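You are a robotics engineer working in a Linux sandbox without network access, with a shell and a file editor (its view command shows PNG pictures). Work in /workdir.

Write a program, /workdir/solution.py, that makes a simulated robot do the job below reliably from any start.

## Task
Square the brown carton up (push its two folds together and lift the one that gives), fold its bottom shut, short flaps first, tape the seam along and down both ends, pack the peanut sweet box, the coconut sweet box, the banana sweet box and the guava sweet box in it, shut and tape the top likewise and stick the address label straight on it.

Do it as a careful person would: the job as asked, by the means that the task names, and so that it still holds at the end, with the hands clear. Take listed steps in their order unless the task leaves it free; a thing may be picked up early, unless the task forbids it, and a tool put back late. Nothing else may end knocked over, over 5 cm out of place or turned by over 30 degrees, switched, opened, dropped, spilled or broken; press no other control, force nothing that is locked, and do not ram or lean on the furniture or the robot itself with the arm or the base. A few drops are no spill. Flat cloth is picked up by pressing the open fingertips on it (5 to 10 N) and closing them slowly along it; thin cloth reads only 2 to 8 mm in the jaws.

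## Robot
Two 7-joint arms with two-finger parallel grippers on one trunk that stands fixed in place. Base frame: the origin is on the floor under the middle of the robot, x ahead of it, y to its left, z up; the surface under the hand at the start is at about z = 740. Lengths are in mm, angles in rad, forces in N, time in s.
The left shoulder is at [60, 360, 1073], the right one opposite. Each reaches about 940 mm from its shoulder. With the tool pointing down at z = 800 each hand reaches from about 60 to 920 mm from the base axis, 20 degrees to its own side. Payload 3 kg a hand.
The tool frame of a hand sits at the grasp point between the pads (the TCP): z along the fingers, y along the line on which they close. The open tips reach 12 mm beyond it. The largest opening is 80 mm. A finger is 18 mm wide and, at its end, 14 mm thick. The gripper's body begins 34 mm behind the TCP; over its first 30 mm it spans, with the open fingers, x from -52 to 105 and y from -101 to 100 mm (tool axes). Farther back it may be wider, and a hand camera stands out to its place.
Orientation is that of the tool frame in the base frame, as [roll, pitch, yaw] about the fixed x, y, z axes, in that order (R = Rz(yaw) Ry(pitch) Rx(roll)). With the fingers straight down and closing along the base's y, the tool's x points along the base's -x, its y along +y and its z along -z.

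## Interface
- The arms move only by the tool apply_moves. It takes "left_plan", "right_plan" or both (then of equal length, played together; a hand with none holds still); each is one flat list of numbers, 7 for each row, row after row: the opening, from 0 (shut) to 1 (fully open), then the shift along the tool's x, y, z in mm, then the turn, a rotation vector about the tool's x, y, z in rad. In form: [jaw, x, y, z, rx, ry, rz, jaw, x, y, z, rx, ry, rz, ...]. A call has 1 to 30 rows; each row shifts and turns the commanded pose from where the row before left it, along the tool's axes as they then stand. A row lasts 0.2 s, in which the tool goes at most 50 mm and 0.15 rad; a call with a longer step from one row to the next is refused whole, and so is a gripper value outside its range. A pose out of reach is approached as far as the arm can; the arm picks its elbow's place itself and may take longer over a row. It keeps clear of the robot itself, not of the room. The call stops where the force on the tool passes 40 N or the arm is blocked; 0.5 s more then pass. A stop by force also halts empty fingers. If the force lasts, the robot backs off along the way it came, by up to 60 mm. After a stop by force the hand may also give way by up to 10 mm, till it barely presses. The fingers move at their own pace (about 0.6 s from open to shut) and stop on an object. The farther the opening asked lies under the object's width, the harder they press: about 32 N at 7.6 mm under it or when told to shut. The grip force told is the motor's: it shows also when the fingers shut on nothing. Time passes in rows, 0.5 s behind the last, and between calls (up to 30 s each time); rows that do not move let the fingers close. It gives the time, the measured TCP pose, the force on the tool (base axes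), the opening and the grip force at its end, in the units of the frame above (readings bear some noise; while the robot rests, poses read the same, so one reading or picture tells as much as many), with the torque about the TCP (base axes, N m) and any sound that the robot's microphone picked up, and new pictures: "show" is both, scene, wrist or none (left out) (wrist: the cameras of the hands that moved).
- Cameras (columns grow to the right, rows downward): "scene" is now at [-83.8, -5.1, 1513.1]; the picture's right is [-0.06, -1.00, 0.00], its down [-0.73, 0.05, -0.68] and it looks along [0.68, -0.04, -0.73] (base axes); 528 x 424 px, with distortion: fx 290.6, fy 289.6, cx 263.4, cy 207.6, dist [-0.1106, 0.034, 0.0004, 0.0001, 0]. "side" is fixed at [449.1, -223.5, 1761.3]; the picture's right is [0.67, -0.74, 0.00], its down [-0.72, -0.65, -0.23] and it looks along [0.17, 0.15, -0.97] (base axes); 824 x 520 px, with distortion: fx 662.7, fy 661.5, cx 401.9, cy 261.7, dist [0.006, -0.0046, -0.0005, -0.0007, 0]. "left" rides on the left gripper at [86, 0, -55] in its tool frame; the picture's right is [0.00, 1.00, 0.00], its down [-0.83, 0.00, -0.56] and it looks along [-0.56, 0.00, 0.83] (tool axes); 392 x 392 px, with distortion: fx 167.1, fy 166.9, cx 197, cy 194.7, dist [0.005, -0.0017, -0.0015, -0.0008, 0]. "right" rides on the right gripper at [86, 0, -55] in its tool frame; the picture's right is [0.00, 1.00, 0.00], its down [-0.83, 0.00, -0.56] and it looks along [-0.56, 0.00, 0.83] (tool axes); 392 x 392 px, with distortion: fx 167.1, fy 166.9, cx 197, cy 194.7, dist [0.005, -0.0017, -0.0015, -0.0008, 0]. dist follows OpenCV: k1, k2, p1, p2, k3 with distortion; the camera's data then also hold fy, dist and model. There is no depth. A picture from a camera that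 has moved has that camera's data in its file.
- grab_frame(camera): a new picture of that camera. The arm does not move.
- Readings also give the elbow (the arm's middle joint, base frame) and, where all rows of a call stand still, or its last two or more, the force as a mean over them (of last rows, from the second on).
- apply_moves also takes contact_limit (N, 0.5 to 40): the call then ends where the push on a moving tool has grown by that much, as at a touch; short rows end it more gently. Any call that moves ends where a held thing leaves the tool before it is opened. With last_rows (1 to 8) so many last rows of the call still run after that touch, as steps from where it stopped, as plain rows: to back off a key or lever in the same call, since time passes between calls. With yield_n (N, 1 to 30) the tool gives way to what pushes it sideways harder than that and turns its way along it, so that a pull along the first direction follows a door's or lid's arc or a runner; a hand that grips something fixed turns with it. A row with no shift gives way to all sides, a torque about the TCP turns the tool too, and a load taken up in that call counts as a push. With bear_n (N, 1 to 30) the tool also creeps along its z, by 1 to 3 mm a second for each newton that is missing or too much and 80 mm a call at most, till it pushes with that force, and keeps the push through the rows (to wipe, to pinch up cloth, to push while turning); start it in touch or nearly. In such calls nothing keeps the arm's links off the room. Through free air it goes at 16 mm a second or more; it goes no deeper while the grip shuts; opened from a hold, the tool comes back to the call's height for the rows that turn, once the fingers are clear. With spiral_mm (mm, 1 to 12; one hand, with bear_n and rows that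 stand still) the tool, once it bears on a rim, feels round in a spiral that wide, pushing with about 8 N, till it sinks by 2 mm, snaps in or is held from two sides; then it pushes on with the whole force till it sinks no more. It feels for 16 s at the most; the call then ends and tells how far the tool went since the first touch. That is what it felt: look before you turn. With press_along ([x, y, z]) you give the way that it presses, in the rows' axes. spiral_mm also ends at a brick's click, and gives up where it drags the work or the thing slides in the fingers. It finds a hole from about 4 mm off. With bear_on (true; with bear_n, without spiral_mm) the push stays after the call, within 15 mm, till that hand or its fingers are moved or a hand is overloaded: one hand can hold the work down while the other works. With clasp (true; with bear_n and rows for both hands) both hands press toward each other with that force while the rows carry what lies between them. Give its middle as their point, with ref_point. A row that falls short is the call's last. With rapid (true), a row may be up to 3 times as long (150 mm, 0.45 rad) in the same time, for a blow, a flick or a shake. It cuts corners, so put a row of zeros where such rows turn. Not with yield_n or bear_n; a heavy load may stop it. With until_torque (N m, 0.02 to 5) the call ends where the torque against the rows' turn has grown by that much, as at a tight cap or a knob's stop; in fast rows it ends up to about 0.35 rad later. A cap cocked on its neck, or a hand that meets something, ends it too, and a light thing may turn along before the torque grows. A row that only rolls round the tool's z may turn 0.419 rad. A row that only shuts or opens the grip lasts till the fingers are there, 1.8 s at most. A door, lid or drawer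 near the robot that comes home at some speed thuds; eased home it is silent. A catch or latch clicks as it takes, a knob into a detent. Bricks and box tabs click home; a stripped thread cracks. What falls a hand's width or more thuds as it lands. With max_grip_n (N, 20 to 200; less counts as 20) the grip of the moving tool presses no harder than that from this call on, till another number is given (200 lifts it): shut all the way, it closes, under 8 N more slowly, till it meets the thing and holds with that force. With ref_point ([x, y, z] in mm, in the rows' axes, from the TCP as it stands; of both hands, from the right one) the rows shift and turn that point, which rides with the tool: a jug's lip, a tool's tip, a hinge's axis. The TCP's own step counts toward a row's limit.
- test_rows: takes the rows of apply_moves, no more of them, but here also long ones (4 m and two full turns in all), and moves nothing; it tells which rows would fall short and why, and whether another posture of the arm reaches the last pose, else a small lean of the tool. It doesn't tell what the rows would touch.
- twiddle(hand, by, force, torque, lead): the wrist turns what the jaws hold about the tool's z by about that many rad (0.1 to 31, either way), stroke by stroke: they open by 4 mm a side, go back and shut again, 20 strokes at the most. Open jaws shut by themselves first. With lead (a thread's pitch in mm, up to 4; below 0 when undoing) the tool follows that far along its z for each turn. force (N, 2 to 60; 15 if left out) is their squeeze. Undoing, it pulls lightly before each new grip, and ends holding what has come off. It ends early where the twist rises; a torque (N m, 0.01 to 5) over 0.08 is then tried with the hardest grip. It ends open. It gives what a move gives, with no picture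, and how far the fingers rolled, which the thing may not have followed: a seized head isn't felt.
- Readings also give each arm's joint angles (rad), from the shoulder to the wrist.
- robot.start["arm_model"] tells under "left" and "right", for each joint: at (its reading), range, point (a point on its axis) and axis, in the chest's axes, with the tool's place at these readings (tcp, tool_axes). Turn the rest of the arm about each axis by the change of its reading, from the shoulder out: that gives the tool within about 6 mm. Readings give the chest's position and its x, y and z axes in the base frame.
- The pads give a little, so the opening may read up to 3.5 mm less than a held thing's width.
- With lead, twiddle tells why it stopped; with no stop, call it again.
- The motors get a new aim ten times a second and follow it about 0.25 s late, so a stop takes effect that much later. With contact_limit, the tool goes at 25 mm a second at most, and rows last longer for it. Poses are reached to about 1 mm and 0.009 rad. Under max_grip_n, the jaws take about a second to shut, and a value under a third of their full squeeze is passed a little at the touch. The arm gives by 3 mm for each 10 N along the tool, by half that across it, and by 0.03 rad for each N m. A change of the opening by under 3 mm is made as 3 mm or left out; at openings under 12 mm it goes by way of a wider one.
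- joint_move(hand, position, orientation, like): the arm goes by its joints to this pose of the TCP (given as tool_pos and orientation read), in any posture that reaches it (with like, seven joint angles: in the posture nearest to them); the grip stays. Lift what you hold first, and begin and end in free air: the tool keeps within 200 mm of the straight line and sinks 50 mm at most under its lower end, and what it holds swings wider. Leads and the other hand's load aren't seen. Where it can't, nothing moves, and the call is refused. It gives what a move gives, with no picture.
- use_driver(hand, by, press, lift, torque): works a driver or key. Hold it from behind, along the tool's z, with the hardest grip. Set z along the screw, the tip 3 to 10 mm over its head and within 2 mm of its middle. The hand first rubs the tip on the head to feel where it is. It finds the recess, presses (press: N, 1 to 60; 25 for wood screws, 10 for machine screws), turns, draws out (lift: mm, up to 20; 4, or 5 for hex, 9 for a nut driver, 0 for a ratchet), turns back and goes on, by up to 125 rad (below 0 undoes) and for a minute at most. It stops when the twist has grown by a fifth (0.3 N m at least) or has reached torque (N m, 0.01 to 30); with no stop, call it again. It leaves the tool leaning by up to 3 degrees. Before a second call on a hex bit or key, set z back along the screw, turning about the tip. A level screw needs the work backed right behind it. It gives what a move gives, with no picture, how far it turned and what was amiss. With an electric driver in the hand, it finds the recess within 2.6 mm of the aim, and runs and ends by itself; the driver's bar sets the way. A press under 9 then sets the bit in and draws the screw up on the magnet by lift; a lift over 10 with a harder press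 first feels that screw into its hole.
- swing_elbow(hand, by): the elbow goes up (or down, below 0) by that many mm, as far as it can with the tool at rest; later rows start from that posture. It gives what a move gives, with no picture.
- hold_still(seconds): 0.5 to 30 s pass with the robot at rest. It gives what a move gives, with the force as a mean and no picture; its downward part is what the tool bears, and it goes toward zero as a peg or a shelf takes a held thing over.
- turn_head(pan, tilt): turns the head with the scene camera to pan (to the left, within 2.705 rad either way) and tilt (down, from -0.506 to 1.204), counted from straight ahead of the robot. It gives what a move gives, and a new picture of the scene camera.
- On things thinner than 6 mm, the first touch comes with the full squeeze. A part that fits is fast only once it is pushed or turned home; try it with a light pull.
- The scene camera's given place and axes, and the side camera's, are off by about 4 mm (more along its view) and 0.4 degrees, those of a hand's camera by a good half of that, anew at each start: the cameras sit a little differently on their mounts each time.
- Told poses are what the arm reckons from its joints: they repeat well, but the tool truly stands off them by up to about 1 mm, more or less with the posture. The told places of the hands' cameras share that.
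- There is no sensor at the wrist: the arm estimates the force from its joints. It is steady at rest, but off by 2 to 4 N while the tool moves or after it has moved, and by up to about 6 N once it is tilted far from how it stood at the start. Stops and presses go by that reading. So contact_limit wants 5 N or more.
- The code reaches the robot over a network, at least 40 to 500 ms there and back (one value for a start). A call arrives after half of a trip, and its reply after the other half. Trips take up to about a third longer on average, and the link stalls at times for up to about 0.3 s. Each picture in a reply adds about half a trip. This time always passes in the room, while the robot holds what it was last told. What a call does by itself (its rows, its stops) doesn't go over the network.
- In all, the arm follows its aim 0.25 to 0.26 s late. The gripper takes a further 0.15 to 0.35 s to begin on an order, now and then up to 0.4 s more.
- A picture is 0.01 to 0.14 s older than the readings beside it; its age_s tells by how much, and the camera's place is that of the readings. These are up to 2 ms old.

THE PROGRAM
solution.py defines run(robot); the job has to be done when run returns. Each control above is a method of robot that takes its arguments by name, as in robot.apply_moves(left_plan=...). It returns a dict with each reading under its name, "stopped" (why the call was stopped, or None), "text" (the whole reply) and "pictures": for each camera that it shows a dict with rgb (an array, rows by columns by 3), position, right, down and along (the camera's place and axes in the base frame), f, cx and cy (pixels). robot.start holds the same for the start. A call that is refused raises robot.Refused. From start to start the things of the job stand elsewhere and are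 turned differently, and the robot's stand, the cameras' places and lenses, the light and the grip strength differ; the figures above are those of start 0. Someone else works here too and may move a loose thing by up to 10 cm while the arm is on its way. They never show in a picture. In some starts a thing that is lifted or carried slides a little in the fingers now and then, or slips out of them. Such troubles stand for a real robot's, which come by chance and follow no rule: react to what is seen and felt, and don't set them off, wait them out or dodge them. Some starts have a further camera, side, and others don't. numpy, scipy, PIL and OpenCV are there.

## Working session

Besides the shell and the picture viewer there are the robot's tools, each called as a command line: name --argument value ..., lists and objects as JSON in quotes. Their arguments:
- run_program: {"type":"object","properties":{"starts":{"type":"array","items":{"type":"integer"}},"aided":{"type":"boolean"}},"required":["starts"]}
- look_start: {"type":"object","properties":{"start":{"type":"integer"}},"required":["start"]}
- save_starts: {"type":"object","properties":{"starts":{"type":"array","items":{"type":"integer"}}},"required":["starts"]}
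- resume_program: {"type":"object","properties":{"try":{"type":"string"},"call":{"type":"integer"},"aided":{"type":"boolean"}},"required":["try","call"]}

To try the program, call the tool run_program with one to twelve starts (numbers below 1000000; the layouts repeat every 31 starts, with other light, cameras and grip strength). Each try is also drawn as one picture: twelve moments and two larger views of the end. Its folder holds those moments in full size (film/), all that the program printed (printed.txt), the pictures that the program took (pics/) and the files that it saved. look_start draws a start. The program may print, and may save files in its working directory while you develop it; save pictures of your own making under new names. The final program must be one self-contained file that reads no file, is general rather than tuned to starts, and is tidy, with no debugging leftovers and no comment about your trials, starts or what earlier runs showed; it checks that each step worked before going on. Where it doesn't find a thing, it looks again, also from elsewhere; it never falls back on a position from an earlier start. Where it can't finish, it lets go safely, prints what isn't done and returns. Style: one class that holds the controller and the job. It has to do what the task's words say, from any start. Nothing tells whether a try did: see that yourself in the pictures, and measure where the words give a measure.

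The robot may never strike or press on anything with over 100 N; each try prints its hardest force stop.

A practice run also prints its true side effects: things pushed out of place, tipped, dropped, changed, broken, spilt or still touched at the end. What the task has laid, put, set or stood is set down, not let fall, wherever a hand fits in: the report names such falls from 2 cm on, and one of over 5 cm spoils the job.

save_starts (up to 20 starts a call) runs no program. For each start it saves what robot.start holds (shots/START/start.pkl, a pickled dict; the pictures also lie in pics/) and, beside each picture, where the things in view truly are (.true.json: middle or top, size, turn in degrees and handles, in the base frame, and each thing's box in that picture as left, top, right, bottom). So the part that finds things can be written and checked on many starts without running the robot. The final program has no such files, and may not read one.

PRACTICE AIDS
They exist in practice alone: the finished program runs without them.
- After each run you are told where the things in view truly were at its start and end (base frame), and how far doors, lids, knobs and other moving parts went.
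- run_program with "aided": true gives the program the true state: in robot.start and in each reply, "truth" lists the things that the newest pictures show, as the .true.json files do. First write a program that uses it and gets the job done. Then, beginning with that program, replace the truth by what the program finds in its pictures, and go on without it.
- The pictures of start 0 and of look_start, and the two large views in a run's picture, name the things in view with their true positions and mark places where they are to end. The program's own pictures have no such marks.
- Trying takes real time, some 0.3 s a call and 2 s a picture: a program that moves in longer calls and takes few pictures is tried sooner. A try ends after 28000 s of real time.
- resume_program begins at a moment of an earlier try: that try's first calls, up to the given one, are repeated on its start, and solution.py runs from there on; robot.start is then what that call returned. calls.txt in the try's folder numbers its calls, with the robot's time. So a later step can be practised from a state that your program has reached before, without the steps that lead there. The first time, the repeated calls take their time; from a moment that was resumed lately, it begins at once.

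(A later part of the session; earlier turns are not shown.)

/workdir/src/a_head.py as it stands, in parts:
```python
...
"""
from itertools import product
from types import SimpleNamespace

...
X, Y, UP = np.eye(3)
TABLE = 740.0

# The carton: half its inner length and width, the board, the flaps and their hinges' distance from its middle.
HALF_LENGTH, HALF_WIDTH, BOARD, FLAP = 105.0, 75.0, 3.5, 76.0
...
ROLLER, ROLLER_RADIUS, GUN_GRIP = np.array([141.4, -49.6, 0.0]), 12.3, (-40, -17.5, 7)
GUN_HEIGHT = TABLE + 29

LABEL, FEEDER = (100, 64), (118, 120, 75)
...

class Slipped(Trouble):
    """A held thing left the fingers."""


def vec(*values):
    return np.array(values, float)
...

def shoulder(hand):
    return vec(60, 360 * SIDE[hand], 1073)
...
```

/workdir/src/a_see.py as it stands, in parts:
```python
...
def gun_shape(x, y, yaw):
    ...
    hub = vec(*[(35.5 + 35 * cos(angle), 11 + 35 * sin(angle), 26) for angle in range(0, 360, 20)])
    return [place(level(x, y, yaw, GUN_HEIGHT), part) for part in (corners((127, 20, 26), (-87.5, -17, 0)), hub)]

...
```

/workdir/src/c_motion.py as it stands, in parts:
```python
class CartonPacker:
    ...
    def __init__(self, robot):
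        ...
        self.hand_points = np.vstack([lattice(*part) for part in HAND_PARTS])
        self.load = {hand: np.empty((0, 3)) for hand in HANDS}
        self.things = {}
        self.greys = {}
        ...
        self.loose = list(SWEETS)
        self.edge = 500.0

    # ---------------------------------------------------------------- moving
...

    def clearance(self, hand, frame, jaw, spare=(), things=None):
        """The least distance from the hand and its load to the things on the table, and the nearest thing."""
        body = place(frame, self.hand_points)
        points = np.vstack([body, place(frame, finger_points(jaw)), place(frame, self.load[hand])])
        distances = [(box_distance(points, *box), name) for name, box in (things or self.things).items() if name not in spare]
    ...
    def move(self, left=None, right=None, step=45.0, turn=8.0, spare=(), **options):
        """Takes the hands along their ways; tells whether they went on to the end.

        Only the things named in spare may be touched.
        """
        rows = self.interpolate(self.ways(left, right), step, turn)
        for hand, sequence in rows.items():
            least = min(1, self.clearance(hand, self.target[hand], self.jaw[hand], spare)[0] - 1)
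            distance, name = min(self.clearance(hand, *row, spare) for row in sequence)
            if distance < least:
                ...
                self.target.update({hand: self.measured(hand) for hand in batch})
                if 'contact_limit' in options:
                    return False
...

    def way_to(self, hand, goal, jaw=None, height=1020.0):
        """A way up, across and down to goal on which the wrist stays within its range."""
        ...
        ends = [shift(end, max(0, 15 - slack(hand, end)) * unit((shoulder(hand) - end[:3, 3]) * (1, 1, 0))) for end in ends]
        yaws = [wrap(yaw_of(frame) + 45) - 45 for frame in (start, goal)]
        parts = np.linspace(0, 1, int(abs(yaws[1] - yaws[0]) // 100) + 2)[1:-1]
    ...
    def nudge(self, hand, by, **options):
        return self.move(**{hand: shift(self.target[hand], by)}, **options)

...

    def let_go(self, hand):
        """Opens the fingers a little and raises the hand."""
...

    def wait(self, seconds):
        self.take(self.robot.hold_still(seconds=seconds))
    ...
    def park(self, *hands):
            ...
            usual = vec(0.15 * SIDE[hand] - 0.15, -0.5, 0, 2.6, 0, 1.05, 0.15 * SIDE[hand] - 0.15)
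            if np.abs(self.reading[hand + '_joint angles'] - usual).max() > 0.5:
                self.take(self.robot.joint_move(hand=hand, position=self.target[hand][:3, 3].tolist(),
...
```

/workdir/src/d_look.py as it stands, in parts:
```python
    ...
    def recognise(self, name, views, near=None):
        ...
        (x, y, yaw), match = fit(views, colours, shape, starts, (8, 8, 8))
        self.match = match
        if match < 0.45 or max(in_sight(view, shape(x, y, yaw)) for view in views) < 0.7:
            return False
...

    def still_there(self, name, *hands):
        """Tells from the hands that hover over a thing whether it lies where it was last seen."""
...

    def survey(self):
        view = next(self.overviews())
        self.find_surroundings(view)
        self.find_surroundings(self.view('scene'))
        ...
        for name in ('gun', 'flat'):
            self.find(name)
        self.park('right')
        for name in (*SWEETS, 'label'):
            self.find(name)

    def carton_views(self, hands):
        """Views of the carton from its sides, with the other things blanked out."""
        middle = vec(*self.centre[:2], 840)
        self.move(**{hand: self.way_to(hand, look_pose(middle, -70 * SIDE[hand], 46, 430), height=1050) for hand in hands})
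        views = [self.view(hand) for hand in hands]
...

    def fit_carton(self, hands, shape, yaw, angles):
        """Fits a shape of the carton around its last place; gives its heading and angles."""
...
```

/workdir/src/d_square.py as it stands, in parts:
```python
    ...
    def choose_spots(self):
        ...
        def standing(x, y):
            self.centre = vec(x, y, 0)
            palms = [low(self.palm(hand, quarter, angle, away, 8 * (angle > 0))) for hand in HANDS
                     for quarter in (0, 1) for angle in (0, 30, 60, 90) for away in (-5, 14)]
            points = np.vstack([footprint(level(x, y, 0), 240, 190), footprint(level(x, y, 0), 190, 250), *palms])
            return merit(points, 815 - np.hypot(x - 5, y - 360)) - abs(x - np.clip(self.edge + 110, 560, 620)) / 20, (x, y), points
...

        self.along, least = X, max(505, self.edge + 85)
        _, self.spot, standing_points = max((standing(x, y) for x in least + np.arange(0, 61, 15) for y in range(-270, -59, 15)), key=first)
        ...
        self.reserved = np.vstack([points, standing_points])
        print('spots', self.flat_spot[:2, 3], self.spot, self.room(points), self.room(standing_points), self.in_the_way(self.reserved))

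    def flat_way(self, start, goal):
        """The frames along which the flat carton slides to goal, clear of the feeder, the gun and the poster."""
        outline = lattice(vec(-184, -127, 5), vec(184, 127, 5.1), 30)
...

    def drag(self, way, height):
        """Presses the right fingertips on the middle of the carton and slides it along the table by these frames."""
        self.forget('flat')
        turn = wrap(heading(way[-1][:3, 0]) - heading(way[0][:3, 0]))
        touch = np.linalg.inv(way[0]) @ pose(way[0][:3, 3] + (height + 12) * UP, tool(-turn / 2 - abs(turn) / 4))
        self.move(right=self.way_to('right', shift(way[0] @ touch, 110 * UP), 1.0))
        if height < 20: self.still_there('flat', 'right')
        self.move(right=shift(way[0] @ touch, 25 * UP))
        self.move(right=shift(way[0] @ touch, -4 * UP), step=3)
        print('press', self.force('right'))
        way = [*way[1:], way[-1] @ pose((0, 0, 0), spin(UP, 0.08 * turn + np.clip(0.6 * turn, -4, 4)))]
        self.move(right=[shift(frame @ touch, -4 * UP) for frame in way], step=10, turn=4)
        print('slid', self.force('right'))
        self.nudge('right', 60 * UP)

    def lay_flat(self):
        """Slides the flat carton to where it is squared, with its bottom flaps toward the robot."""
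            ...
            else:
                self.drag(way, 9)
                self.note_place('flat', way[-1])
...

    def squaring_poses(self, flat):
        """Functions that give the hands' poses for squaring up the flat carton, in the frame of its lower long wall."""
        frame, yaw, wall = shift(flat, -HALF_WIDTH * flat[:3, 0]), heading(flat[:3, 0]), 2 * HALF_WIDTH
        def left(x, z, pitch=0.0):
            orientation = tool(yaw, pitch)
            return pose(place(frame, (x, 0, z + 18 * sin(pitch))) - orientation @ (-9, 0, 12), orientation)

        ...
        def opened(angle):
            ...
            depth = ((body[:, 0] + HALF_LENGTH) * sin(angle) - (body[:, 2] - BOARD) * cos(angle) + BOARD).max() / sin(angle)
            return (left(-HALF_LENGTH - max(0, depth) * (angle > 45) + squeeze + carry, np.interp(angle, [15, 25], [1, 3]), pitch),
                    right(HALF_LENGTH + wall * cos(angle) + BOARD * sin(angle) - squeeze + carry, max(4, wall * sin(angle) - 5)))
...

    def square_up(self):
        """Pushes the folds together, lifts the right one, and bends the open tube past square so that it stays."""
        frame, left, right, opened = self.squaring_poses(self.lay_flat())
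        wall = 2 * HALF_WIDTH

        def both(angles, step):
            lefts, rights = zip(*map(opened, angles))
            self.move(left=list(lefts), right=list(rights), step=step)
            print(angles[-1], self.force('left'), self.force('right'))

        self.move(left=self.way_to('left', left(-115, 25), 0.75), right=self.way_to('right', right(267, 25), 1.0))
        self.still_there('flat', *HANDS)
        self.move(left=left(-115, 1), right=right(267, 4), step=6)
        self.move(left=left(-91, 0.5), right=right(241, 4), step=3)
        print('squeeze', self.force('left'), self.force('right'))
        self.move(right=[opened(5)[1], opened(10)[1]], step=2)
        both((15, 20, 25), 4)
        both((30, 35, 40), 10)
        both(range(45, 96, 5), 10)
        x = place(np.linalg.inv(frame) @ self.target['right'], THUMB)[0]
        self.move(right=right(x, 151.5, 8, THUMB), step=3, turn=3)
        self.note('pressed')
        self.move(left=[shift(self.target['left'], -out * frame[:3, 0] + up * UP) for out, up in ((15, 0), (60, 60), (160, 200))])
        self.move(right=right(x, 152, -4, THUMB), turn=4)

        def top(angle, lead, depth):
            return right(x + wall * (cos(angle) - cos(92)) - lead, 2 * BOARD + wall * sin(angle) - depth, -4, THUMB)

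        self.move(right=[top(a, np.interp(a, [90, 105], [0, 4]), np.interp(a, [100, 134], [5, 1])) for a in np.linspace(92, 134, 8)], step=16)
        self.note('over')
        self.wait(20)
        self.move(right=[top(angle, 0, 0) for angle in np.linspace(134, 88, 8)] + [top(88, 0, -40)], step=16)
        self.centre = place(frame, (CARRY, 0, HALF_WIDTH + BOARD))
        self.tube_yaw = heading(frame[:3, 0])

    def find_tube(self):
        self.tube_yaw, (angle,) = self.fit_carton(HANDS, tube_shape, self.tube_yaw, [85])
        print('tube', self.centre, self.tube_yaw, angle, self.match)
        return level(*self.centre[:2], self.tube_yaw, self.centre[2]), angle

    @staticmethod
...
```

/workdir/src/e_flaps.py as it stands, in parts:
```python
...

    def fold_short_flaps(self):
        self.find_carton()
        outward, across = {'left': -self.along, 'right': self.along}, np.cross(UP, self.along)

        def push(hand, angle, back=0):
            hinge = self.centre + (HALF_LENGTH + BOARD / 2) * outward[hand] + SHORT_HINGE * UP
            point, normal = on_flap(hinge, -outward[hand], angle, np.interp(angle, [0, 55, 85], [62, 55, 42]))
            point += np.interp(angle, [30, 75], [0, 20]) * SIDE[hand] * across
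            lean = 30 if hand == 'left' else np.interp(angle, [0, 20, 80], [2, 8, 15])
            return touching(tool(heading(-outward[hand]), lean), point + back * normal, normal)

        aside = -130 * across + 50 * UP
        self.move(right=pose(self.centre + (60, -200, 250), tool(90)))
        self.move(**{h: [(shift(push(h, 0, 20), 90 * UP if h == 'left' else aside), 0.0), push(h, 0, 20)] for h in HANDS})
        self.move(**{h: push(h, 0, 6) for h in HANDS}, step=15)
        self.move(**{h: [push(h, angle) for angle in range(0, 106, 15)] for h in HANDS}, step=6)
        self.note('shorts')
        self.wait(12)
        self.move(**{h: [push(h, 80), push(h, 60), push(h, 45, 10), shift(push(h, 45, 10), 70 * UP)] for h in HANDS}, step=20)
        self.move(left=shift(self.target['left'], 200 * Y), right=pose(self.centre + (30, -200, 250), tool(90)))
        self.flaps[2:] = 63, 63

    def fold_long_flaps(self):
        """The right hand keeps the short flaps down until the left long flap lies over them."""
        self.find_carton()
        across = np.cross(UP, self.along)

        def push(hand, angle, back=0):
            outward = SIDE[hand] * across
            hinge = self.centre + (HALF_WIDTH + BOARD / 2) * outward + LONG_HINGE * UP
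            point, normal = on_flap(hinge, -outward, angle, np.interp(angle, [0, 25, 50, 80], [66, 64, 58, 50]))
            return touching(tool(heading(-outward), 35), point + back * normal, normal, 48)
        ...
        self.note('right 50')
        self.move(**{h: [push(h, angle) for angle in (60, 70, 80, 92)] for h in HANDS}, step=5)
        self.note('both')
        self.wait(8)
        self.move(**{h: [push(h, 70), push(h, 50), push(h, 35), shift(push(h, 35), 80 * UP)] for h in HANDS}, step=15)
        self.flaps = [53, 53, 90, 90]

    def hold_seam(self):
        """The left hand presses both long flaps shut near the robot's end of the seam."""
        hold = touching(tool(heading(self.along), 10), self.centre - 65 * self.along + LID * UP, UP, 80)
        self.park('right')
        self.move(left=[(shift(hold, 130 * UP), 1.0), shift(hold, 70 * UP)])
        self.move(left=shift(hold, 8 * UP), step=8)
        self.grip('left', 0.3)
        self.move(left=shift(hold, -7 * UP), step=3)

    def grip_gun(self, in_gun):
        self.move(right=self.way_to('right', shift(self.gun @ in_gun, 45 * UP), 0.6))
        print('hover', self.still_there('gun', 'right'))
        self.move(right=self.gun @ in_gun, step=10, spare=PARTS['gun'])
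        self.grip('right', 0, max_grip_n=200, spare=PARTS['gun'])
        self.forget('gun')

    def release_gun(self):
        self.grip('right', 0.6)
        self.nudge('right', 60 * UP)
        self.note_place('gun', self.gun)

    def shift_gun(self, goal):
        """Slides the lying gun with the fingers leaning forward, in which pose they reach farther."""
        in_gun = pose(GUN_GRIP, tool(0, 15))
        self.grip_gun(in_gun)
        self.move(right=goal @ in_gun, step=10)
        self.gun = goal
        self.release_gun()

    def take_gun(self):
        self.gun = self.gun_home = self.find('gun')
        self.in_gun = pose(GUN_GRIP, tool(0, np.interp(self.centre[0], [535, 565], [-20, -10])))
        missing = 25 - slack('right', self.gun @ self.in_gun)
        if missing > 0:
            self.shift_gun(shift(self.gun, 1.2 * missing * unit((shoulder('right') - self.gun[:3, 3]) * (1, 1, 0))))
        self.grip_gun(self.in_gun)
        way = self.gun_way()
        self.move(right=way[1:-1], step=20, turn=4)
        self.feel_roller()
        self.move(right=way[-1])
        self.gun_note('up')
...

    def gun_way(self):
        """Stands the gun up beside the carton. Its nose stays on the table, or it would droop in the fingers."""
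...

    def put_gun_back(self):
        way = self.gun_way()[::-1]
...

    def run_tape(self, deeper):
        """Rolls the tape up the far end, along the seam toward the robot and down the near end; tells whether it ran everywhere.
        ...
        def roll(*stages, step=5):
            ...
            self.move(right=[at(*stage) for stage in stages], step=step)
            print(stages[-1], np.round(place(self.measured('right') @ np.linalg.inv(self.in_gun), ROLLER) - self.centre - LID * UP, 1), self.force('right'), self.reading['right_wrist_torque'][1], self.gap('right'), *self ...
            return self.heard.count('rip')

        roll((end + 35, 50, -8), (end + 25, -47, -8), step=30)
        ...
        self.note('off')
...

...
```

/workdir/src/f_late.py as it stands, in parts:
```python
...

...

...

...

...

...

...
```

```bash
cd /workdir && ls runs/091_start71/film runs/091_start71/pics | tail -22 | tr '\n' ' '; python3 - <<'E'
import cv2,glob,numpy as np
d='/workdir/runs/091_start71/'
a=cv2.imread(sorted(glob.glob(d+'film/*.png'))[-1]); f=cv2.imread(d+'film.png'); print(a.shape,f.shape)
h=f.shape[0]; b=f[h-int(f.shape[1]/2*0.66):]
cv2.imwrite('/workdir/v/m.png',cv2.resize(b,(1100,int(b.shape[0]*1100/b.shape[1])),interpolation=cv2.INTER_AREA))
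E
grep -h "left the tool" runs/087_start1/log.txt | sed -E 's/q\[[^]]*\]//g' | cut -c1-230; grep -A3 SLIP runs/087_start1/out.txt | cut -c1-150
```

```text
241_side.json 241_side.png 246_side.json 246_side.png 249_side.json 249_side.png 255_side.json 255_side.png 258_side.json 258_side.png 265_left.json 265_left.png 266_right.json 266_right.png 281_right.json 281_right.png 284_right.json 284_right.png 298_right.json 298_right.png 318_side.json 318_side.png (400, 640, 3) (1000, 1280, 3)
401 t=545.6 l [584.3, 95.7, 879.8] F[-1.0, -1.3, 0.7] g34.2  | r [514.0, -387.7, 1141.7] F[2.4, 1.8, 1.6] g48.0   stopped in row 9 (left hand): the held thing left the tool; the commanded pose is now the measured one
SLIP pack_sweet ('coconut', -1, 747.0) stopped in row 9 (left hand): the held thing left the tool; the commanded pose is now the measured one
  see banana True 0.88 [772.72 152.83] 91.2 err [ 2.72 -0.17] 1.2
  see guava True 0.77 [663.11 115.63] 83.1 err [ 1.11 -0.37] 1.1
  see coconut True 0.85 [590.9  112.54] -17.5 err [1.9  0.54] 0.5
```

View /workdir/v/m.png

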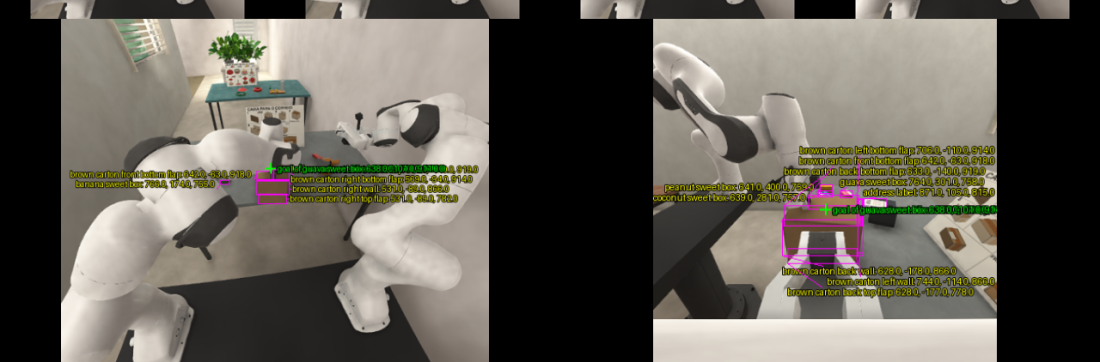

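```bash
cd /workdir && python3 - <<'E'
import cv2,glob,numpy as np
d='/workdir/runs/091_start71/'
a=cv2.imread(d+'pics/318_side.png'); b=cv2.imread(sorted(glob.glob(d+'film/*.png'))[-1])
b=cv2.resize(b[130:230,280:460],None,fx=3,fy=3,interpolation=cv2.INTER_CUBIC); a=cv2.resize(a,None,fx=300/a.shape[0],fy=300/a.shape[0],interpolation=cv2.INTER_AREA)
cv2.imwrite('/workdir/v/m.png',np.hstack([a,b]))
E
tail -3 runs/091_start71/printed.txt | cut -c1-300; tail -4 runs/091_start71/calls.txt
```

```text
TROUBLE tape 281 stopped in row 4 (right hand): the held thing left the tool; the commanded pose is now the measured one
279 369.8 s apply_moves
280 369.9 s test_rows
281 372.0 s apply_moves
282 372.1 s grab_frame
```

View /workdir/v/m.png

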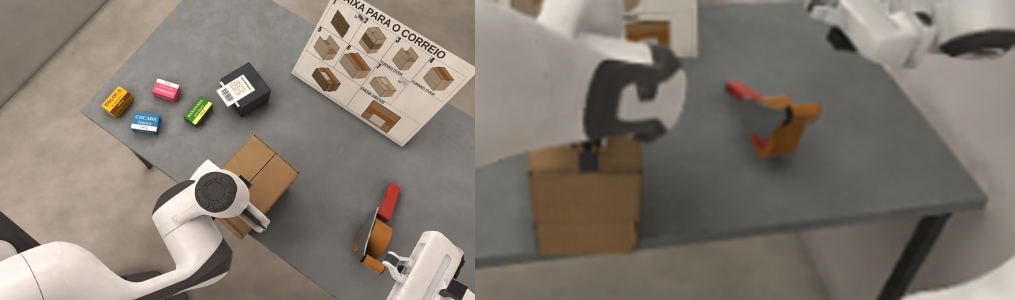

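```bash
cd /workdir
grep -H "left the tool" runs/08[5-9]*/log.txt | sed -E 's/q\[[^]]*\]//g; s/\| r.*//' | cut -c1-130; grep -B2 "SLIP\|left the tool" runs/085_start1/out.txt | cut -c1-120 | head; cat > exp/h2.py <<'E'

def run(robot):
    s = boot(robot); s.ck = {}
    s.wait(3); s.truth = {}
    s.park('left'); s.jaw['right'] = 0.6
    s.look_at('right', vec(750, -420, 770), 330); print([v for k, v in s.truth.items() if 'gun' in k])
    s.move(right=look_pose(vec(750, -420, 770), 60, 35, 330)); s.picture('right'); print([v for k, v in s.truth.items() if 'gun' in k])
    s.checkpoint('end')
E
./mk exp/h2.py 091_start71 trouble 281
```

```text
runs/085_start1/log.txt:354 t=498.4 l [572.4, 202.9, 858.5] F[0.0, -0.6, -2.1] g35.4  
runs/087_start1/log.txt:401 t=545.6 l [584.3, 95.7, 879.8] F[-1.0, -1.3, 0.7] g34.2  
  see peanut True 0.75 [595.8 225.6] 45.9 err [ 1.8 -0.4] 0.9
gap 51.0
TROUBLE pack 354 stopped: stopped in row 8 (left hand): the held thing left the tool; the commanded pose is now the meas
try 091_start71 call 281 ['281 372.0 s apply_moves\n']
```

resume_program --try "091_start71" --call 281 --aided true

```text
start 71: the program ran to its end; ended at 392 s after 10 calls; force stops 0; side effects: none; picture: runs/092_start71/film.png
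truly, at the start (base frame, mm): brown carton middle [722.0, -158.0, 742.0], turned -102.0 degrees; peanut sweet box middle [641.0, 124.0, 759.0], turned -42.0 degrees; brown carton inside top [678.0, -149.0, 818.0], turned -102.0 degrees; coconut sweet box middle [639.0, 281.0, 757.0], turned -62.0 degrees; banana sweet box middle [756.0, 76.0, 755.0], turned -40.0 degrees; guava sweet box middle [764.0, 301.0, 758.0], turned 107.0 degrees; address label middle [871.0, 105.0, 815.0], turned -110.0 degrees; brown carton back bottom flap middle [604.0, -286.0, 751.0], turned to 0.0 degrees (shut 90.0, open 0.0); brown carton back wall middle [691.0, -305.0, 751.0], turned to 178.0 degrees (shut 90.0, open 0.0); brown carton front bottom flap middle [635.0, -140.0, 742.0], turned to 0.0 degrees (shut 90.0, open 0.0); brown carton left bottom flap middle [645.0, -111.0, 748.0], turned to 0.0 degrees (shut 90.0, open 0.0); brown carton left wall middle [728.0, -128.0, 748.0], turned to 2.0 degrees (shut 90.0, open 0.0); brown carton back top flap middle [778.0, -323.0, 751.0], turned to 0.0 degrees (shut 90.0, open 0.0); brown carton front top flap middle [809.0, -176.0, 742.0], turned to 0.0 degrees (shut 90.0, open 0.0); brown carton left top flap middle [811.0, -146.0, 748.0], turned to 0.0 degrees (shut 90.0, open 0.0)
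truly, at the end (base frame, mm): brown carton middle [647.0, -24.0, 866.0], turned 173.0 degrees; peanut sweet box middle [641.0, 400.0, 759.0], turned 0.0 degrees; brown carton inside top [638.0, -100.0, 911.0], turned 173.0 degrees; coconut sweet box middle [639.0, 281.0, 757.0], turned -62.0 degrees; banana sweet box middle [766.0, 174.0, 755.0], turned 0.0 degrees; guava sweet box middle [764.0, 301.0, 758.0], turned 107.0 degrees; address label middle [871.0, 105.0, 815.0], turned -110.0 degrees; red tape gun middle [710.0, -351.0, 769.0], turned 153.0 degrees; brown carton back bottom flap middle [632.0, -147.0, 941.0], turned to 52.1 degrees (shut 90.0, open 0.0); brown carton back wall middle [628.0, -177.0, 866.0], turned to 90.3 degrees (shut 90.0, open 0.0); brown carton left bottom flap middle [706.0, -108.0, 915.0], turned to 87.3 degrees (shut 90.0, open 0.0); brown carton left wall middle [744.0, -113.0, 866.0], turned to 89.7 degrees (shut 90.0, open 0.0); brown carton back top flap middle [628.0, -176.0, 778.0], turned to 0.6 degrees (shut 90.0, open 0.0)
truly, parts that move: brown carton back bottom flap turns from 90 (shut) to 0 (open) degrees: 0 at the start, -77.6 to 90.3 on the way, 52.1 at the end; brown carton back wall turns from 90 (shut) to 0 (open) degrees: 178 at the start, 45 to 178 on the way, 90.3 at the end; brown carton front bottom flap turns from 90 (shut) to 0 (open) degrees: 0 at the start, -76.7 to 90.3 on the way, 52.3 at the end; brown carton left bottom flap turns from 90 (shut) to 0 (open) degrees: 0 at the start, 0 to 107.1 on the way, 87.3 at the end; brown carton left wall turns from 90 (shut) to 0 (open) degrees: 2 at the start, 2 to 135 on the way, 89.7 at the end; brown carton back top flap turns from 90 (shut) to 0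 (open) degrees: 0 at the start, -0.2 to 1.6 on the way, 0.6 at the end; brown carton front top flap turns from 90 (shut) to 0 (open) degrees: 0 at the start, -0.2 to 3.3 on the way, 1.6 at the end; brown carton left top flap turns from 90 (shut) to 0 (open) degrees: 0 at the start, 0 to 0 on the way, 0 at the end
```

```bash
cd /workdir && d=$(ls -d runs/* | tail -1); cat $d/out.txt | cut -c1-400; python3 mont.py v/m.png 2 1.3 $(ls $d/pics/*_right.png | tail -2)
```

```text
  MOVED red tape gun [ 655. -429.  994.]@383.8 -> [ 710. -351.  769.]@388.6 yaw 153.0 tilt 0
[{'name': 'red tape gun', 'centre': [710.0, -351.0, 769.0], 'size': [307.0, 125.0, 58.0], 'yaw': 153.0, 'tilt': 0, 'foot_top_z': [740.0, 798.0], 'handles': [[801.0, -379.0, 769.0]]}]
[{'name': 'red tape gun', 'centre': [710.0, -351.0, 769.0], 'size': [307.0, 125.0, 58.0], 'yaw': 153.0, 'tilt': 0, 'foot_top_z': [740.0, 798.0], 'handles': [[801.0, -379.0, 769.0]]}]
```

View /workdir/v/m.png

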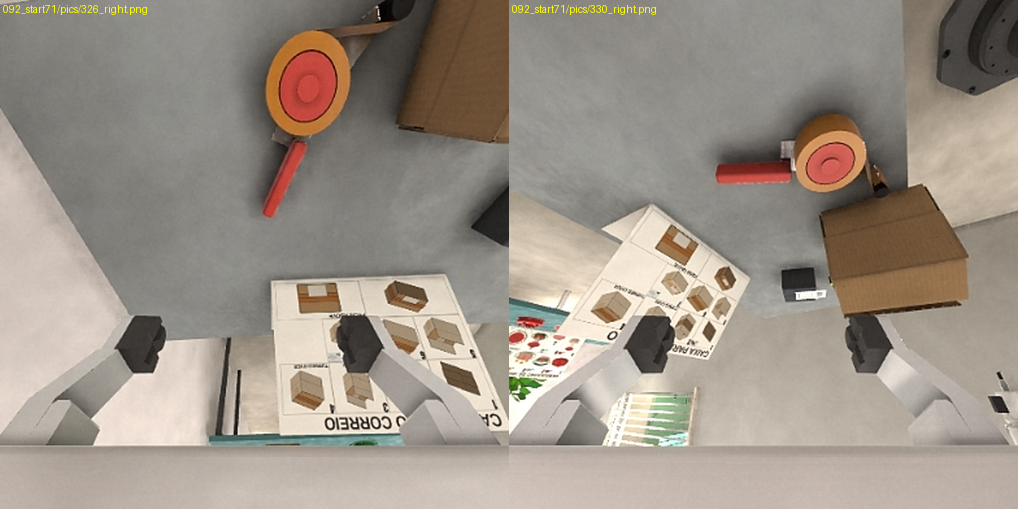

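```bash
cd /workdir
cp -r src src_old; awk '$1>=425' runs/091_start69/log.txt | grep -v "t=None" | sed -E 's/ F\[[^]]*\] g[0-9.]+//g; s/\| r.*//' | cut -c1-110 | tail -26 | awk 'NR%2==0'
```

```text
428 t=602.7 l [696.7, 61.6, 883.9] q[0.754, 0.726, -0.389, 1.553, 0.316, 0.925, -1.587] 
433 t=611.6 l [527.9, -185.2, 835.3] q[0.958, 0.817, -0.122, 1.47, 0.122, 0.862, -2.456] 
439 t=617.5 l [529.9, -188.5, 824.0] q[0.953, 0.843, -0.113, 1.456, 0.113, 0.838, -2.45] 
443 t=621.2 l [532.9, -185.6, 1017.8] q[0.948, 0.602, -0.124, 1.342, 0.073, 1.203, -2.433] 
448 t=630.9 l [501.6, 3.4, 1139.3] q[1.237, -0.234, -0.579, 2.286, 0.342, 0.576, -0.827] 
454 t=637.7 l [430.9, -176.6, 906.3] q[1.304, 0.45, -0.321, 2.019, -0.667, 0.452, 1.492] 
458 t=643.9 l [511.9, -166.4, 846.0] q[1.164, 0.667, -0.318, 1.866, -0.618, 0.328, 1.393] 
462 t=659.7 l [484.9, -175.5, 962.2] q[1.189, 0.415, -0.269, 1.916, -0.567, 0.538, 1.297] 
466 t=665.9 l [501.4, 2.1, 1139.5] q[1.74, -0.405, -1.049, 2.297, -0.073, 0.541, -0.529] 
472 t=672.1 l [501.5, 2.6, 1139.4] q[1.737, -0.405, -1.047, 2.299, -0.073, 0.539, -0.527] 
477 t=680.8 l [587.8, -142.7, 888.2] q[2.855, -1.381, -1.845, 1.616, -0.967, 0.792, -0.735] 
483 t=685.7 l [588.0, -142.8, 887.4] q[2.857, -1.381, -1.847, 1.614, -0.969, 0.791, -0.735] 
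```

```bash
cd /workdir && python3 - <<'E'
exec(open('/tmp/ed.py').read())
# ---- head
sub('a_head.py','''class Slipped(Trouble):
    """A held thing left the fingers."""


''','')
sub('a_head.py','''GUN_HEIGHT = TABLE + 29
''','''GUN_HEIGHT, HANDLE = TABLE + 29, ((127, 20, 26), (-87.5, -17, 0))
''')
sub('a_head.py','''def shoulder(hand):''','''def wrist_yaw(hand, yaw):
    """A tool's heading, counted within the range through which the hand's wrist turns."""
    return wrap(yaw + 45 * SIDE[hand]) - 45 * SIDE[hand]


def shoulder(hand):''')
sub('a_head.py','''        self.load = {hand: np.empty((0, 3)) for hand in HANDS}
''','''        self.way_back = {}
''')
sub('a_head.py','''        self.edge = 500.0
''','''        self.edge, self.left_edge = 500.0, 500.0
        self.spot = self.flat_spot = self.tube_spot = self.reserved = self.needed = None
        self.centre = self.along = self.flaps = self.tube_yaw = None
        self.gun = self.gun_home = self.in_gun = self.handle_mark = None
        self.quarters = [0, 1]
''')
sub('a_see.py','corners((127, 20, 26), (-87.5, -17, 0))','corners(*HANDLE)')
# ---- motion
sub('c_motion.py','''from the hand and its load to the things''','''from the hand to the things''')
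sub('c_motion.py',''', place(frame, finger_points(jaw)), place(frame, self.load[hand])])''',''', place(frame, finger_points(jaw))])''')
sub('c_motion.py','def clearance(self, hand, frame, jaw, spare=(), things=None):','def clearance(self, frame, jaw, spare=(), things=None):')
sub('c_motion.py','''"""Takes the hands along their ways; tells whether they went on to the end.

        Only the things named in spare may be touched.
        """''','''"""Takes the hands along their ways. Only the things named in spare may be touched."""''')
sub('c_motion.py','self.clearance(hand, self.target[hand]','self.clearance(self.target[hand]')
sub('c_motion.py','self.clearance(hand, *row','self.clearance(*row')
between('c_motion.py',"                if 'contact_limit' in options:",'    def way_to(','''                if 'left the tool' in reply['stopped']:
                    self.way_back.clear()
                raise Trouble(reply['stopped'])

''')
sub('c_motion.py','yaws = [wrap(yaw_of(frame) + 45) - 45 for frame in (start, goal)]','yaws = [wrist_yaw(hand, yaw_of(frame)) for frame in (start, goal)]')
sub('c_motion.py','        return self.move(**{hand: shift(','        self.move(**{hand: shift(')
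between('c_motion.py','    def let_go(','    def wait(','''    def press(self, hand, force, reach, spare=()):
        """Lowers the hand in little steps until it presses with this force; gives the height at which the touch began."""
        free, floor = self.force(hand)[2], self.target[hand][2, 3] - reach
        while (push := self.force(hand)[2] - free) < force - 1:
            if self.target[hand][2, 3] < floor:
                raise Trouble(f'the {hand} hand finds nothing to press on')
            self.nudge(hand, -min(2.5, GIVE * (force - push + 1)) * UP, step=1.3, spare=spare)
        return self.target[hand][2, 3] + GIVE * push

    def let_go(self, hand):
        """Opens the fingers a little, draws them back and raises the hand."""
        self.grip(hand, min(1, self.gap(hand) / 80 + 0.15), spare=self.things)
        self.move(**{hand: self.target[hand] @ pose((0, 0, -40))}, step=10, spare=self.things)
        self.nudge(hand, max(0, 1000 - self.target[hand][2, 3]) * UP, step=20, spare=self.things)

    def retreat(self):
        """Sets down what is held and takes both hands out of the way."""
        for hand in HANDS:
            if hand in self.way_back:
                self.way_back.pop(hand)()
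            if self.target[hand][2, 3] < 1000:
                self.let_go(hand)
        self.park(*HANDS)

''')
sub('c_motion.py','.max() > 0.5:','.max() > 0.35:')
sub('a_head.py','TABLE = 740.0\n','TABLE = 740.0\nGIVE = 0.3  # mm by which an arm yields to each N along its tool\n')
# ---- look
sub('d_look.py','        self.match = match\n        if match < 0.45','        if match < 0.45')
between('d_look.py','    def still_there(','    def survey(','''    def confirm(self, name, *hands):
        """Makes sure from the hands that are about to take a thing that it still lies where it was last seen."""
        colours, shape, _ = self.looks(name)
        before = vec(*self.places[name][:2, 3], heading(self.places[name][:3, 0]))
        now, match = fit([self.view(hand) for hand in hands], colours, shape, [before], (5, 5, 3))
        if match < 0.45 or (np.abs(now - before) > (10, 10, 7)).any():
            raise Trouble(f'the {name} has moved')

''')
sub('d_look.py','''    def survey(self):
''','''    def survey(self):
        """Finds the table and all the things on it, and plans where to work."""
''')
sub('d_look.py','''            self.find(name)

    def carton_views(self, hands):
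        """Views of the carton from its sides, with the other things blanked out."""
''','''            self.find(name)
        self.choose_spots()

    def carton_views(self, hands):
        """Views of the carton from its sides, with the other things blanked out."""
        drifted = [hand for hand in hands if abs(self.reading[hand + '_joint angles'][2]) > 0.25]
        if drifted:
            self.park(*drifted)
''')
between('d_look.py','    def fit_carton(',None,'''    def fit_carton(self, hands, *guesses):
        """Fits guesses (shape, headings, angles) around the carton's last place; gives the best one's number, heading and angles."""
        for _ in range(3):
            views, fits = self.carton_views(hands), []
            for index, (shape, yaws, angles) in enumerate(guesses):
                starts = [(self.centre[0] + x, self.centre[1] + y, yaw, *angles) for x in (0, -70, 70) for y in (0, -70, 70) for yaw in yaws]
                numbers, match = fit(views, ['card'], shape, starts, (6, 6, 3, *[10] * len(angles)))
                fits.append((match, index, numbers))
            match, index, (x, y, yaw, *angles) = max(fits, key=first)
            moved, self.centre = np.hypot(x - self.centre[0], y - self.centre[1]), vec(x, y, self.centre[2])
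            if match > 0.6 and moved < 60:
                return index, yaw, angles
        raise Trouble('the carton does not stand as it should')

    def find_carton(self, *hands):
        """Finds the standing carton and gives the angles of its upper flaps: left, right, near and far."""
        _, yaw, angles = self.fit_carton(hands or HANDS, (carton_shape(self.centre[2]), [heading(self.along)], self.flaps))
        self.along = spin(UP, yaw) @ X
        return np.minimum(angles, 90)

    def check_carton(self, flaps, play):
        """Makes sure that the carton has stayed at its place and that its flaps stand at these angles, give or take play."""
        before, self.flaps = self.centre, flaps
        if (np.abs(self.find_carton() - flaps) > play).any():
            raise Trouble('the flaps do not stand as they should')
        if np.linalg.norm(self.centre - before) > 25:
            raise Trouble('the carton has moved')
''')
# ---- square
between('d_square.py','            self.centre = vec(x, y, 0)\n','            points = np.vstack([footprint(level(x, y, 0), 240','''            palms = [low(self.palm(hand, level(x, y, 0), quarter, angle, away, 8 * (angle > 0))) for hand in HANDS
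                     for quarter in (0, 1) for angle in (0, 30, 60, 90) for away in (-5, 14)]
''')
sub('d_square.py','self.along, least = X, max(505, self.edge + 85)','least = max(505, self.edge + 85)')
between('d_square.py',"        print('spots'",'\n    def flat_way','')
between('d_square.py','    def drag(','    def lay_flat','''    def drag(self, way, height):
        """Presses the right fingertips on the middle of the carton, flat or open, and slides it along by these frames."""
        turn = wrap(heading(way[-1][:3, 0]) - heading(way[0][:3, 0]))
        above = pose(way[0][:3, 3] + (height + 18) * UP, tool(-turn / 2 - abs(turn) / 4))
        self.move(right=self.way_to('right', shift(above, 30 * UP), 1.0), spare=['flat'])
        self.move(right=above, step=5, spare=['flat'], contact_limit=12)
        if 'flat' in self.things:
            self.confirm('flat', 'right')
        self.press('right', 12, 20, ['flat'])
        touch = np.linalg.inv(way[0]) @ self.target['right']
        way = [*way[1:], way[-1] @ pose((0, 0, 0), spin(UP, 0.08 * turn + np.clip(0.6 * turn, -4, 4)))]
        self.move(right=[frame @ touch for frame in way], step=8, turn=4, spare=['flat'])
        self.nudge('right', 60 * UP, spare=['flat'])

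''')
sub('d_square.py','self.drag(way, 9)','self.drag(way, 12)')
sub('d_square.py','''    def squaring_poses(self, flat):
        """Functions that give the hands' poses for squaring up the flat carton, in the frame of its lower long wall."""''','''    def squaring_poses(self, flat, sag=0.0):
        """Functions that give the hands' poses for squaring up the flat carton, in the frame of its lower long wall.

        The left hand, which runs close over the table, is aimed higher by sag.
        """''')
sub('d_square.py','(x, 0, z + 18 * sin(pitch))','(x, 0, z + sag + 18 * sin(pitch))')
sub('d_square.py','np.interp(angle, [15, 25], [1, 3])','np.interp(angle, [15, 25, 50, 65], [2, 4, 4, 6])')
between('d_square.py','    def square_up(',None,'''    def square_up(self):
        """Pushes the folds together, lifts the right one, and bends the open tube past square so that it stays."""
        flat, wall = self.lay_flat(), 2 * HALF_WIDTH
        _, left, right, _ = self.squaring_poses(flat)
        self.move(left=self.way_to('left', left(-115, 25), 0.75), right=self.way_to('right', right(267, 25), 1.0))
        self.move(left=left(-115, 5), right=right(267, 6), step=5, contact_limit=12)
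        self.confirm('flat', *HANDS)
        frame, left, right, opened = self.squaring_poses(flat, self.press('left', 6, 15) - left(-115, 0)[2, 3])

        def squeeze():
            return (self.force('right') - self.force('left')) @ frame[:3, 0] / 2

        def both(angles, step):
            lefts, rights = zip(*map(opened, angles))
            self.move(left=list(lefts), right=list(rights), step=step)

        def top(angle, lead, depth):
            return right(thumb + wall * (cos(angle) - cos(92)) - lead, 2 * BOARD + wall * sin(angle) - depth, -4, THUMB)

        self.move(left=left(-115, 2), right=right(267, 4), step=1)
        self.move(left=left(-91, 2), right=right(241, 4), step=3)
        if squeeze() < 16:
            raise Trouble('the folds are not between the fingers')
        self.move(right=[opened(5)[1], opened(10)[1]], step=2)
        both((15, 20, 25), 4)
        both((30, 35, 40), 8)
        if squeeze() > 14:
            raise Trouble('the fold does not give')
        both(range(45, 96, 5), 8)
        thumb = place(np.linalg.inv(frame) @ self.target['right'], THUMB)[0]
        self.move(right=right(thumb, 151.5, 8, THUMB), step=3, turn=3)
        self.move(left=[shift(self.target['left'], -out * frame[:3, 0] + up * UP) for out, up in ((15, 2), (60, 60), (160, 200))])
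        self.move(right=right(thumb, 152, -4, THUMB), turn=4)
        self.move(right=[top(a, np.interp(a, [90, 105], [0, 4]), np.interp(a, [100, 134], [5, 1])) for a in np.linspace(92, 134, 8)], step=16)
        self.wait(20)
        self.move(right=[top(angle, 0, 0) for angle in np.linspace(134, 88, 8)] + [top(88, 0, -40)], step=16)
        self.centre, self.tube_yaw = place(frame, (CARRY, 0, 0)), heading(frame[:3, 0])

    @staticmethod
    def pinch(frame, hinge, inward):
        """The pose in which the right hand pinches a long flap; hinge and the way toward it are given in frame."""
        return frame @ pose(hinge - 66 * inward, aim(cos(25) * inward + sin(25) * X, cos(25) * X - sin(25) * inward))

    def upright_pinch(self, x, y, yaw):
        """The pinch on the right long flap of the carton that stands bottom up at this place."""
        return self.pinch(level(x, y, yaw + 180, TABLE + LONG_HINGE + FLAP), vec(0, HALF_WIDTH + BOARD / 2, LONG_HINGE), -UP)

    def carry_tube(self, approach, lift, yaw, back):
        """Pinches a flap at the end of approach, lifts the tube, and sets it down at its spot, turning it from the heading yaw."""
        self.move(right=approach[:-2])
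        self.move(right=approach[-2:], step=20, contact_limit=15)
        if not 2.5 < self.grip('right', 0, max_grip_n=200) < 6:
            raise Trouble('the flap is not between the fingers')
        self.way_back['right'] = lambda: self.press('right', 5, 150)
        self.move(right=lift, step=15, turn=4)
        self.centre = vec(*self.spot, TABLE)
        way = [shift(self.upright_pinch(*self.spot, part * yaw), 20 * UP - back * spin(UP, part * yaw) @ X) for part in (2 / 3, 1 / 3, 0)]
        self.move(right=way, step=20, turn=5)
        self.nudge('right', -15 * UP, step=4)
        self.way_back.clear()
        self.grip('right', 0.5)
        self.move(right=self.target['right'] @ pose((0, 0, -70)))

    def tip_up(self, angle):
        """Stands the lying tube up by its upper bottom flap, or first slides it to where the arm can do that."""
        tube = level(*self.centre[:2], self.tube_yaw, TABLE + HALF_WIDTH + BOARD)
        grasp = self.pinch(tube, vec(HALF_WIDTH * cos(angle), -LONG_HINGE, HALF_WIDTH * sin(angle) + 1.5), cos(22) * Y - sin(22) * UP)
        ready = shift(grasp, -28 * tube[:3, 1])
        approach = [*self.way_to('right', shift(ready, 45 * UP), 1.0), ready, grasp]
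        lift = [shift(turn_about(grasp, tube[:3, 3], -tube[:3, 0], turn), np.interp(turn, [0, 15, 45], [0, 45, 75]) * UP)
                for turn in (5, 10, 15, 30, 45, 60, 70)]
        if self.reachable(right=approach + lift):
            self.carry_tube(approach, lift, 90, 10)
        else:
            self.drag([level(*tube[:2, 3], self.tube_yaw), level(*self.tube_spot, -90)], 2 * BOARD + 2 * HALF_WIDTH * sin(angle))
            self.centre, self.tube_spot = vec(*self.tube_spot, TABLE), self.tube_spot + 15

    def stand_up(self):
        """Brings the open tube to stand on its top flaps at its spot, with its length pointing ahead."""
        height = TABLE + LONG_HINGE + FLAP
        for _ in range(6):
            standing, yaw, angles = self.fit_carton(HANDS, (tube_shape, [self.tube_yaw], [85]),
                                                    (lambda *at: carton_shape(height)(*at, 0, 0, 0, 0), (0, 45, 90, 135), []))
            if standing and np.linalg.norm(self.centre[:2] - self.spot) < 18 and abs(wrap(yaw, 180)) < 4:
                self.centre[2], self.along, self.flaps = height, spin(UP, wrap(yaw, 180)) @ X, [0, 0, 0, 0]
                return
            if not standing and angles[0] < 60:
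                raise Trouble('the carton does not stay square')
            self.park(*HANDS)
            if standing:
                yaw = wrap(yaw - 45, 180) + 45
                grasp = self.upright_pinch(*self.centre[:2], yaw)
                ready = grasp @ pose((0, 0, -35))
                self.carry_tube([*self.way_to('right', shift(ready, 20 * UP), 1.0, 1060), ready, grasp], shift(grasp, 20 * UP), yaw, 0)
            else:
                self.tube_yaw = yaw
                self.tip_up(angles[0])
        raise Trouble('the carton does not come to stand at its spot')
''')
# ---- flaps
between('e_flaps.py','    def fold_short_flaps','        def push(hand, angle, back=0):\n            outward = SIDE[hand] * across\n            hinge','''    def fold_short_flaps(self):
        """Both hands push at once, so that the carton stays put; where the arms would meet, they pass each other sideways."""
        outward, across = {'left': -self.along, 'right': self.along}, np.cross(UP, self.along)

        def push(hand, angle, back=0, apart=0):
            hinge = self.centre + (HALF_LENGTH + BOARD / 2) * outward[hand] + SHORT_HINGE * UP
            point, normal = on_flap(hinge, -outward[hand], angle, np.interp(angle, [0, 55, 85], [62, 53, 42]))
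            point += np.interp(angle, [30, 75], [0, apart]) * SIDE[hand] * across
            lean = 30 if hand == 'left' else np.interp(angle, [0, 20, 80], [2, 8, 15])
            return touching(tool(heading(-outward[hand]), lean), point + back * normal, normal)

        def folding(apart):
            return {hand: [push(hand, angle, 0, apart) for angle in range(0, 106, 15)] for hand in HANDS}

        aside = {'left': 90 * UP, 'right': -130 * across + 50 * UP}
        self.move(right=pose(self.centre + (60, -200, 250), tool(90)))
        self.move(**{hand: [(shift(push(hand, 0, 20), aside[hand]), 0.0), push(hand, 0, 20)] for hand in HANDS})
        self.move(**{hand: push(hand, 0, 6) for hand in HANDS}, step=15)
        apart = next((apart for apart in (0, 8, 16) if self.reachable(**folding(apart))), 24)
        self.move(**folding(apart), step=6)
        self.wait(12)
        self.move(**{hand: [push(hand, 80, 0, apart), push(hand, 60, 0, apart), push(hand, 45, 10, apart),
                            shift(push(hand, 45, 10, apart), 70 * UP)] for hand in HANDS}, step=20)
        self.move(left=shift(self.target['left'], 200 * Y), right=pose(self.centre + (30, -200, 250), tool(90)))
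        self.check_carton([-42, -42, 63, 63], (90, 90, 50, 35))

    def fold_long_flaps(self):
        """The right hand keeps the short flaps down until the left long flap lies over them."""
        across = np.cross(UP, self.along)

''')
s=open('src/e_flaps.py').read()
import re
s=re.sub(r" *self\.note\('[^']*'\)\n","",s); s=s.replace("        self.flaps = [53, 53, 90, 90]\n","        self.check_carton([53, 53, 90, 90], (25, 25, 50, 35))\n")
s=s.replace("{h: [push(h, angle) for angle in (60, 70, 80, 92)] for h in HANDS}","{hand: [push(hand, angle) for angle in (60, 70, 80, 92)] for hand in HANDS}").replace("{h: [push(h, 70), push(h, 50), push(h, 35), shift(push(h, 35), 80 * UP)] for h in HANDS}","{hand: [push(hand, 70), push(hand, 50), push(hand, 35), shift(push(hand, 35), 80 * UP)] for hand in HANDS}")
open('src/e_flaps.py','w').write(s)
between('e_flaps.py','    def hold_seam','    def gun_way','''    def hold_seam(self):
        """The left hand presses both long flaps shut near the robot's end of the seam."""
        hold = touching(tool(heading(self.along), 10), self.centre - 65 * self.along + LID * UP, UP, 80)
        self.move(left=self.way_to('left', shift(hold, 70 * UP), 1.0))
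        free = self.force('left')[2]
        self.move(left=shift(hold, 8 * UP), step=8)
        self.grip('left', 0.3)
        self.move(left=shift(hold, -7 * UP), step=3)
        if not 4 < self.force('left')[2] - free < 28:
            raise Trouble('the flaps do not lie shut under the fingers')

    def grip_gun(self, in_gun):
        grasp = self.gun @ in_gun
        self.move(right=self.way_to('right', shift(grasp, 45 * UP), 0.6))
        self.confirm('gun', 'right')
        self.move(right=grasp, step=5, spare=PARTS['gun'], contact_limit=10)
        self.confirm('gun', 'right')
        if not 19 < self.grip('right', 0, max_grip_n=200, spare=PARTS['gun']) < 26:
            raise Trouble("the tape gun's handle is not between the fingers")
        self.forget('gun')
        if self.gun_home is None:
            self.gun_home = self.gun

    def release_gun(self):
        self.grip('right', 0.6)
        self.nudge('right', 60 * UP)
        self.note_place('gun', self.gun)

    def sliding_way(self, goal):
        """The grasp and the frames with which the lying gun gets as near to goal as the wrist's range lets it."""
        yaw, turn = heading(self.gun[:3, 0]), wrap(heading(goal[:3, 0]) - heading(self.gun[:3, 0]))
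        start, end = place(self.gun, GUN_GRIP), place(goal, GUN_GRIP)
        others = {name: box for name, box in self.things.items() if name not in PARTS['gun']}
        others.update(parts_of('carton', level(*self.centre[:2], heading(self.along))))
        outline = np.vstack([lattice(*corners(size, middle)[[0, -1]], 30) for middle, size in PARTS['gun'].values()])
        found = []
        for (flip, pitch), angle, wait in product(((0, 15), (0, 0), (0, -15), (180, 0), (180, -15)),
                                                  (turn, turn - 360 * np.sign(turn), turn / 2), (0, 0.4)):
            in_gun, way, rooms = pose(GUN_GRIP, tool(flip, pitch)), [], []
            for part in np.linspace(0, 1, 13):
                turned, point = angle * np.interp(part, [wait, 1], [0, 1]), start + (end - start) * min(1, part / (wait or 1))
                way.append(level(*(point - spin(UP, yaw + turned) @ GUN_GRIP)[:2], yaw + turned, GUN_HEIGHT))
                wrist = wrist_yaw('right', yaw + flip) + turned - heading(point - shoulder('right'))
                gun_room = min(box_distance(place(way[-1], outline), *box) for box in others.values()) if part > 0.2 else 20
                rooms += [gun_room, self.clearance(way[-1] @ in_gun, 0.6, things=others)[0], slack('right', way[-1] @ in_gun), 150 - abs(wrist - 45)]
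            found.append((min(*rooms, 15) - abs(wrap(turn - angle)) / 15 - abs(angle) / 100 - flip / 90, in_gun, way))
        return max(found, key=first)[1:]

    def slide_gun(self, goal):
        """Slides and turns the lying gun to goal, unless it lies there already."""
        for _ in range(4):
            if np.linalg.norm(self.gun[:3, 3] - goal[:3, 3]) < 15 and np.linalg.norm(turn_between(self.gun, goal)) < 0.15:
                return
            in_gun, way = self.sliding_way(goal)
            self.grip_gun(in_gun)
            self.move(right=[frame @ in_gun for frame in way[1:]], step=10, turn=5)
            self.gun = way[-1]
            self.release_gun()
            self.gun = self.find('gun')
        raise Trouble('the tape gun does not slide')

    def fetch_gun(self):
        """Finds the gun and sees to it that it lies where the right hand can stand it up."""
        self.gun = self.find('gun')
        self.in_gun = pose(GUN_GRIP, tool(0, np.interp(self.centre[0], [535, 565], [-20, -10])))
        spot = self.gun if self.gun_home is None else self.gun_home
        spot = spot @ pose((0, 0, 0), spin(UP, np.clip(heading(spot[:3, 0]), -40, 40) - heading(spot[:3, 0])))
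        missing = max(0, 32 - slack('right', spot @ self.in_gun))
        self.slide_gun(shift(spot, 1.2 * missing * unit((shoulder('right') - spot[:3, 3]) * (1, 1, 0))))

    def held_gun(self):
        return self.measured('right') @ np.linalg.inv(self.in_gun)

    def handle_end(self):
        """Where along the gun the hand's camera sees the end of the handle."""
        gun = self.held_gun()
        by, match = fit([self.view('right')], ['gun'], lambda *by: [place(gun, corners(*HANDLE) + by)], [(0, 0, 0)], (2, 2, 2), 20)
        if match < 0.5:
            raise Trouble('the tape gun is not in the hand')
        return by[0]

    def follow_slide(self):
        """Allows for it if the gun has slid in the fingers."""
        slide = self.handle_end() - self.handle_mark
        if abs(slide) > 1.5:
            self.in_gun = shift(self.in_gun, -slide * X)

    def take_gun(self):
        """Stands the gun up, and sets its roller on the table to learn how far it stands out of the fingers."""
        def height(gun):
            return place(gun, ROLLER)[2] - ROLLER_RADIUS - TABLE

        self.grip_gun(self.in_gun)
        way = self.gun_way()
        self.way_back['right'] = self.put_gun_down
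        self.move(right=way[1:-1], step=20, turn=4)
        self.nudge('right', (7 - height(self.held_gun())) * UP, step=5)
        self.press('right', 7, 22)
        self.in_gun = shift(self.in_gun, -height(self.held_gun()) * X)
        self.nudge('right', 10 * UP)
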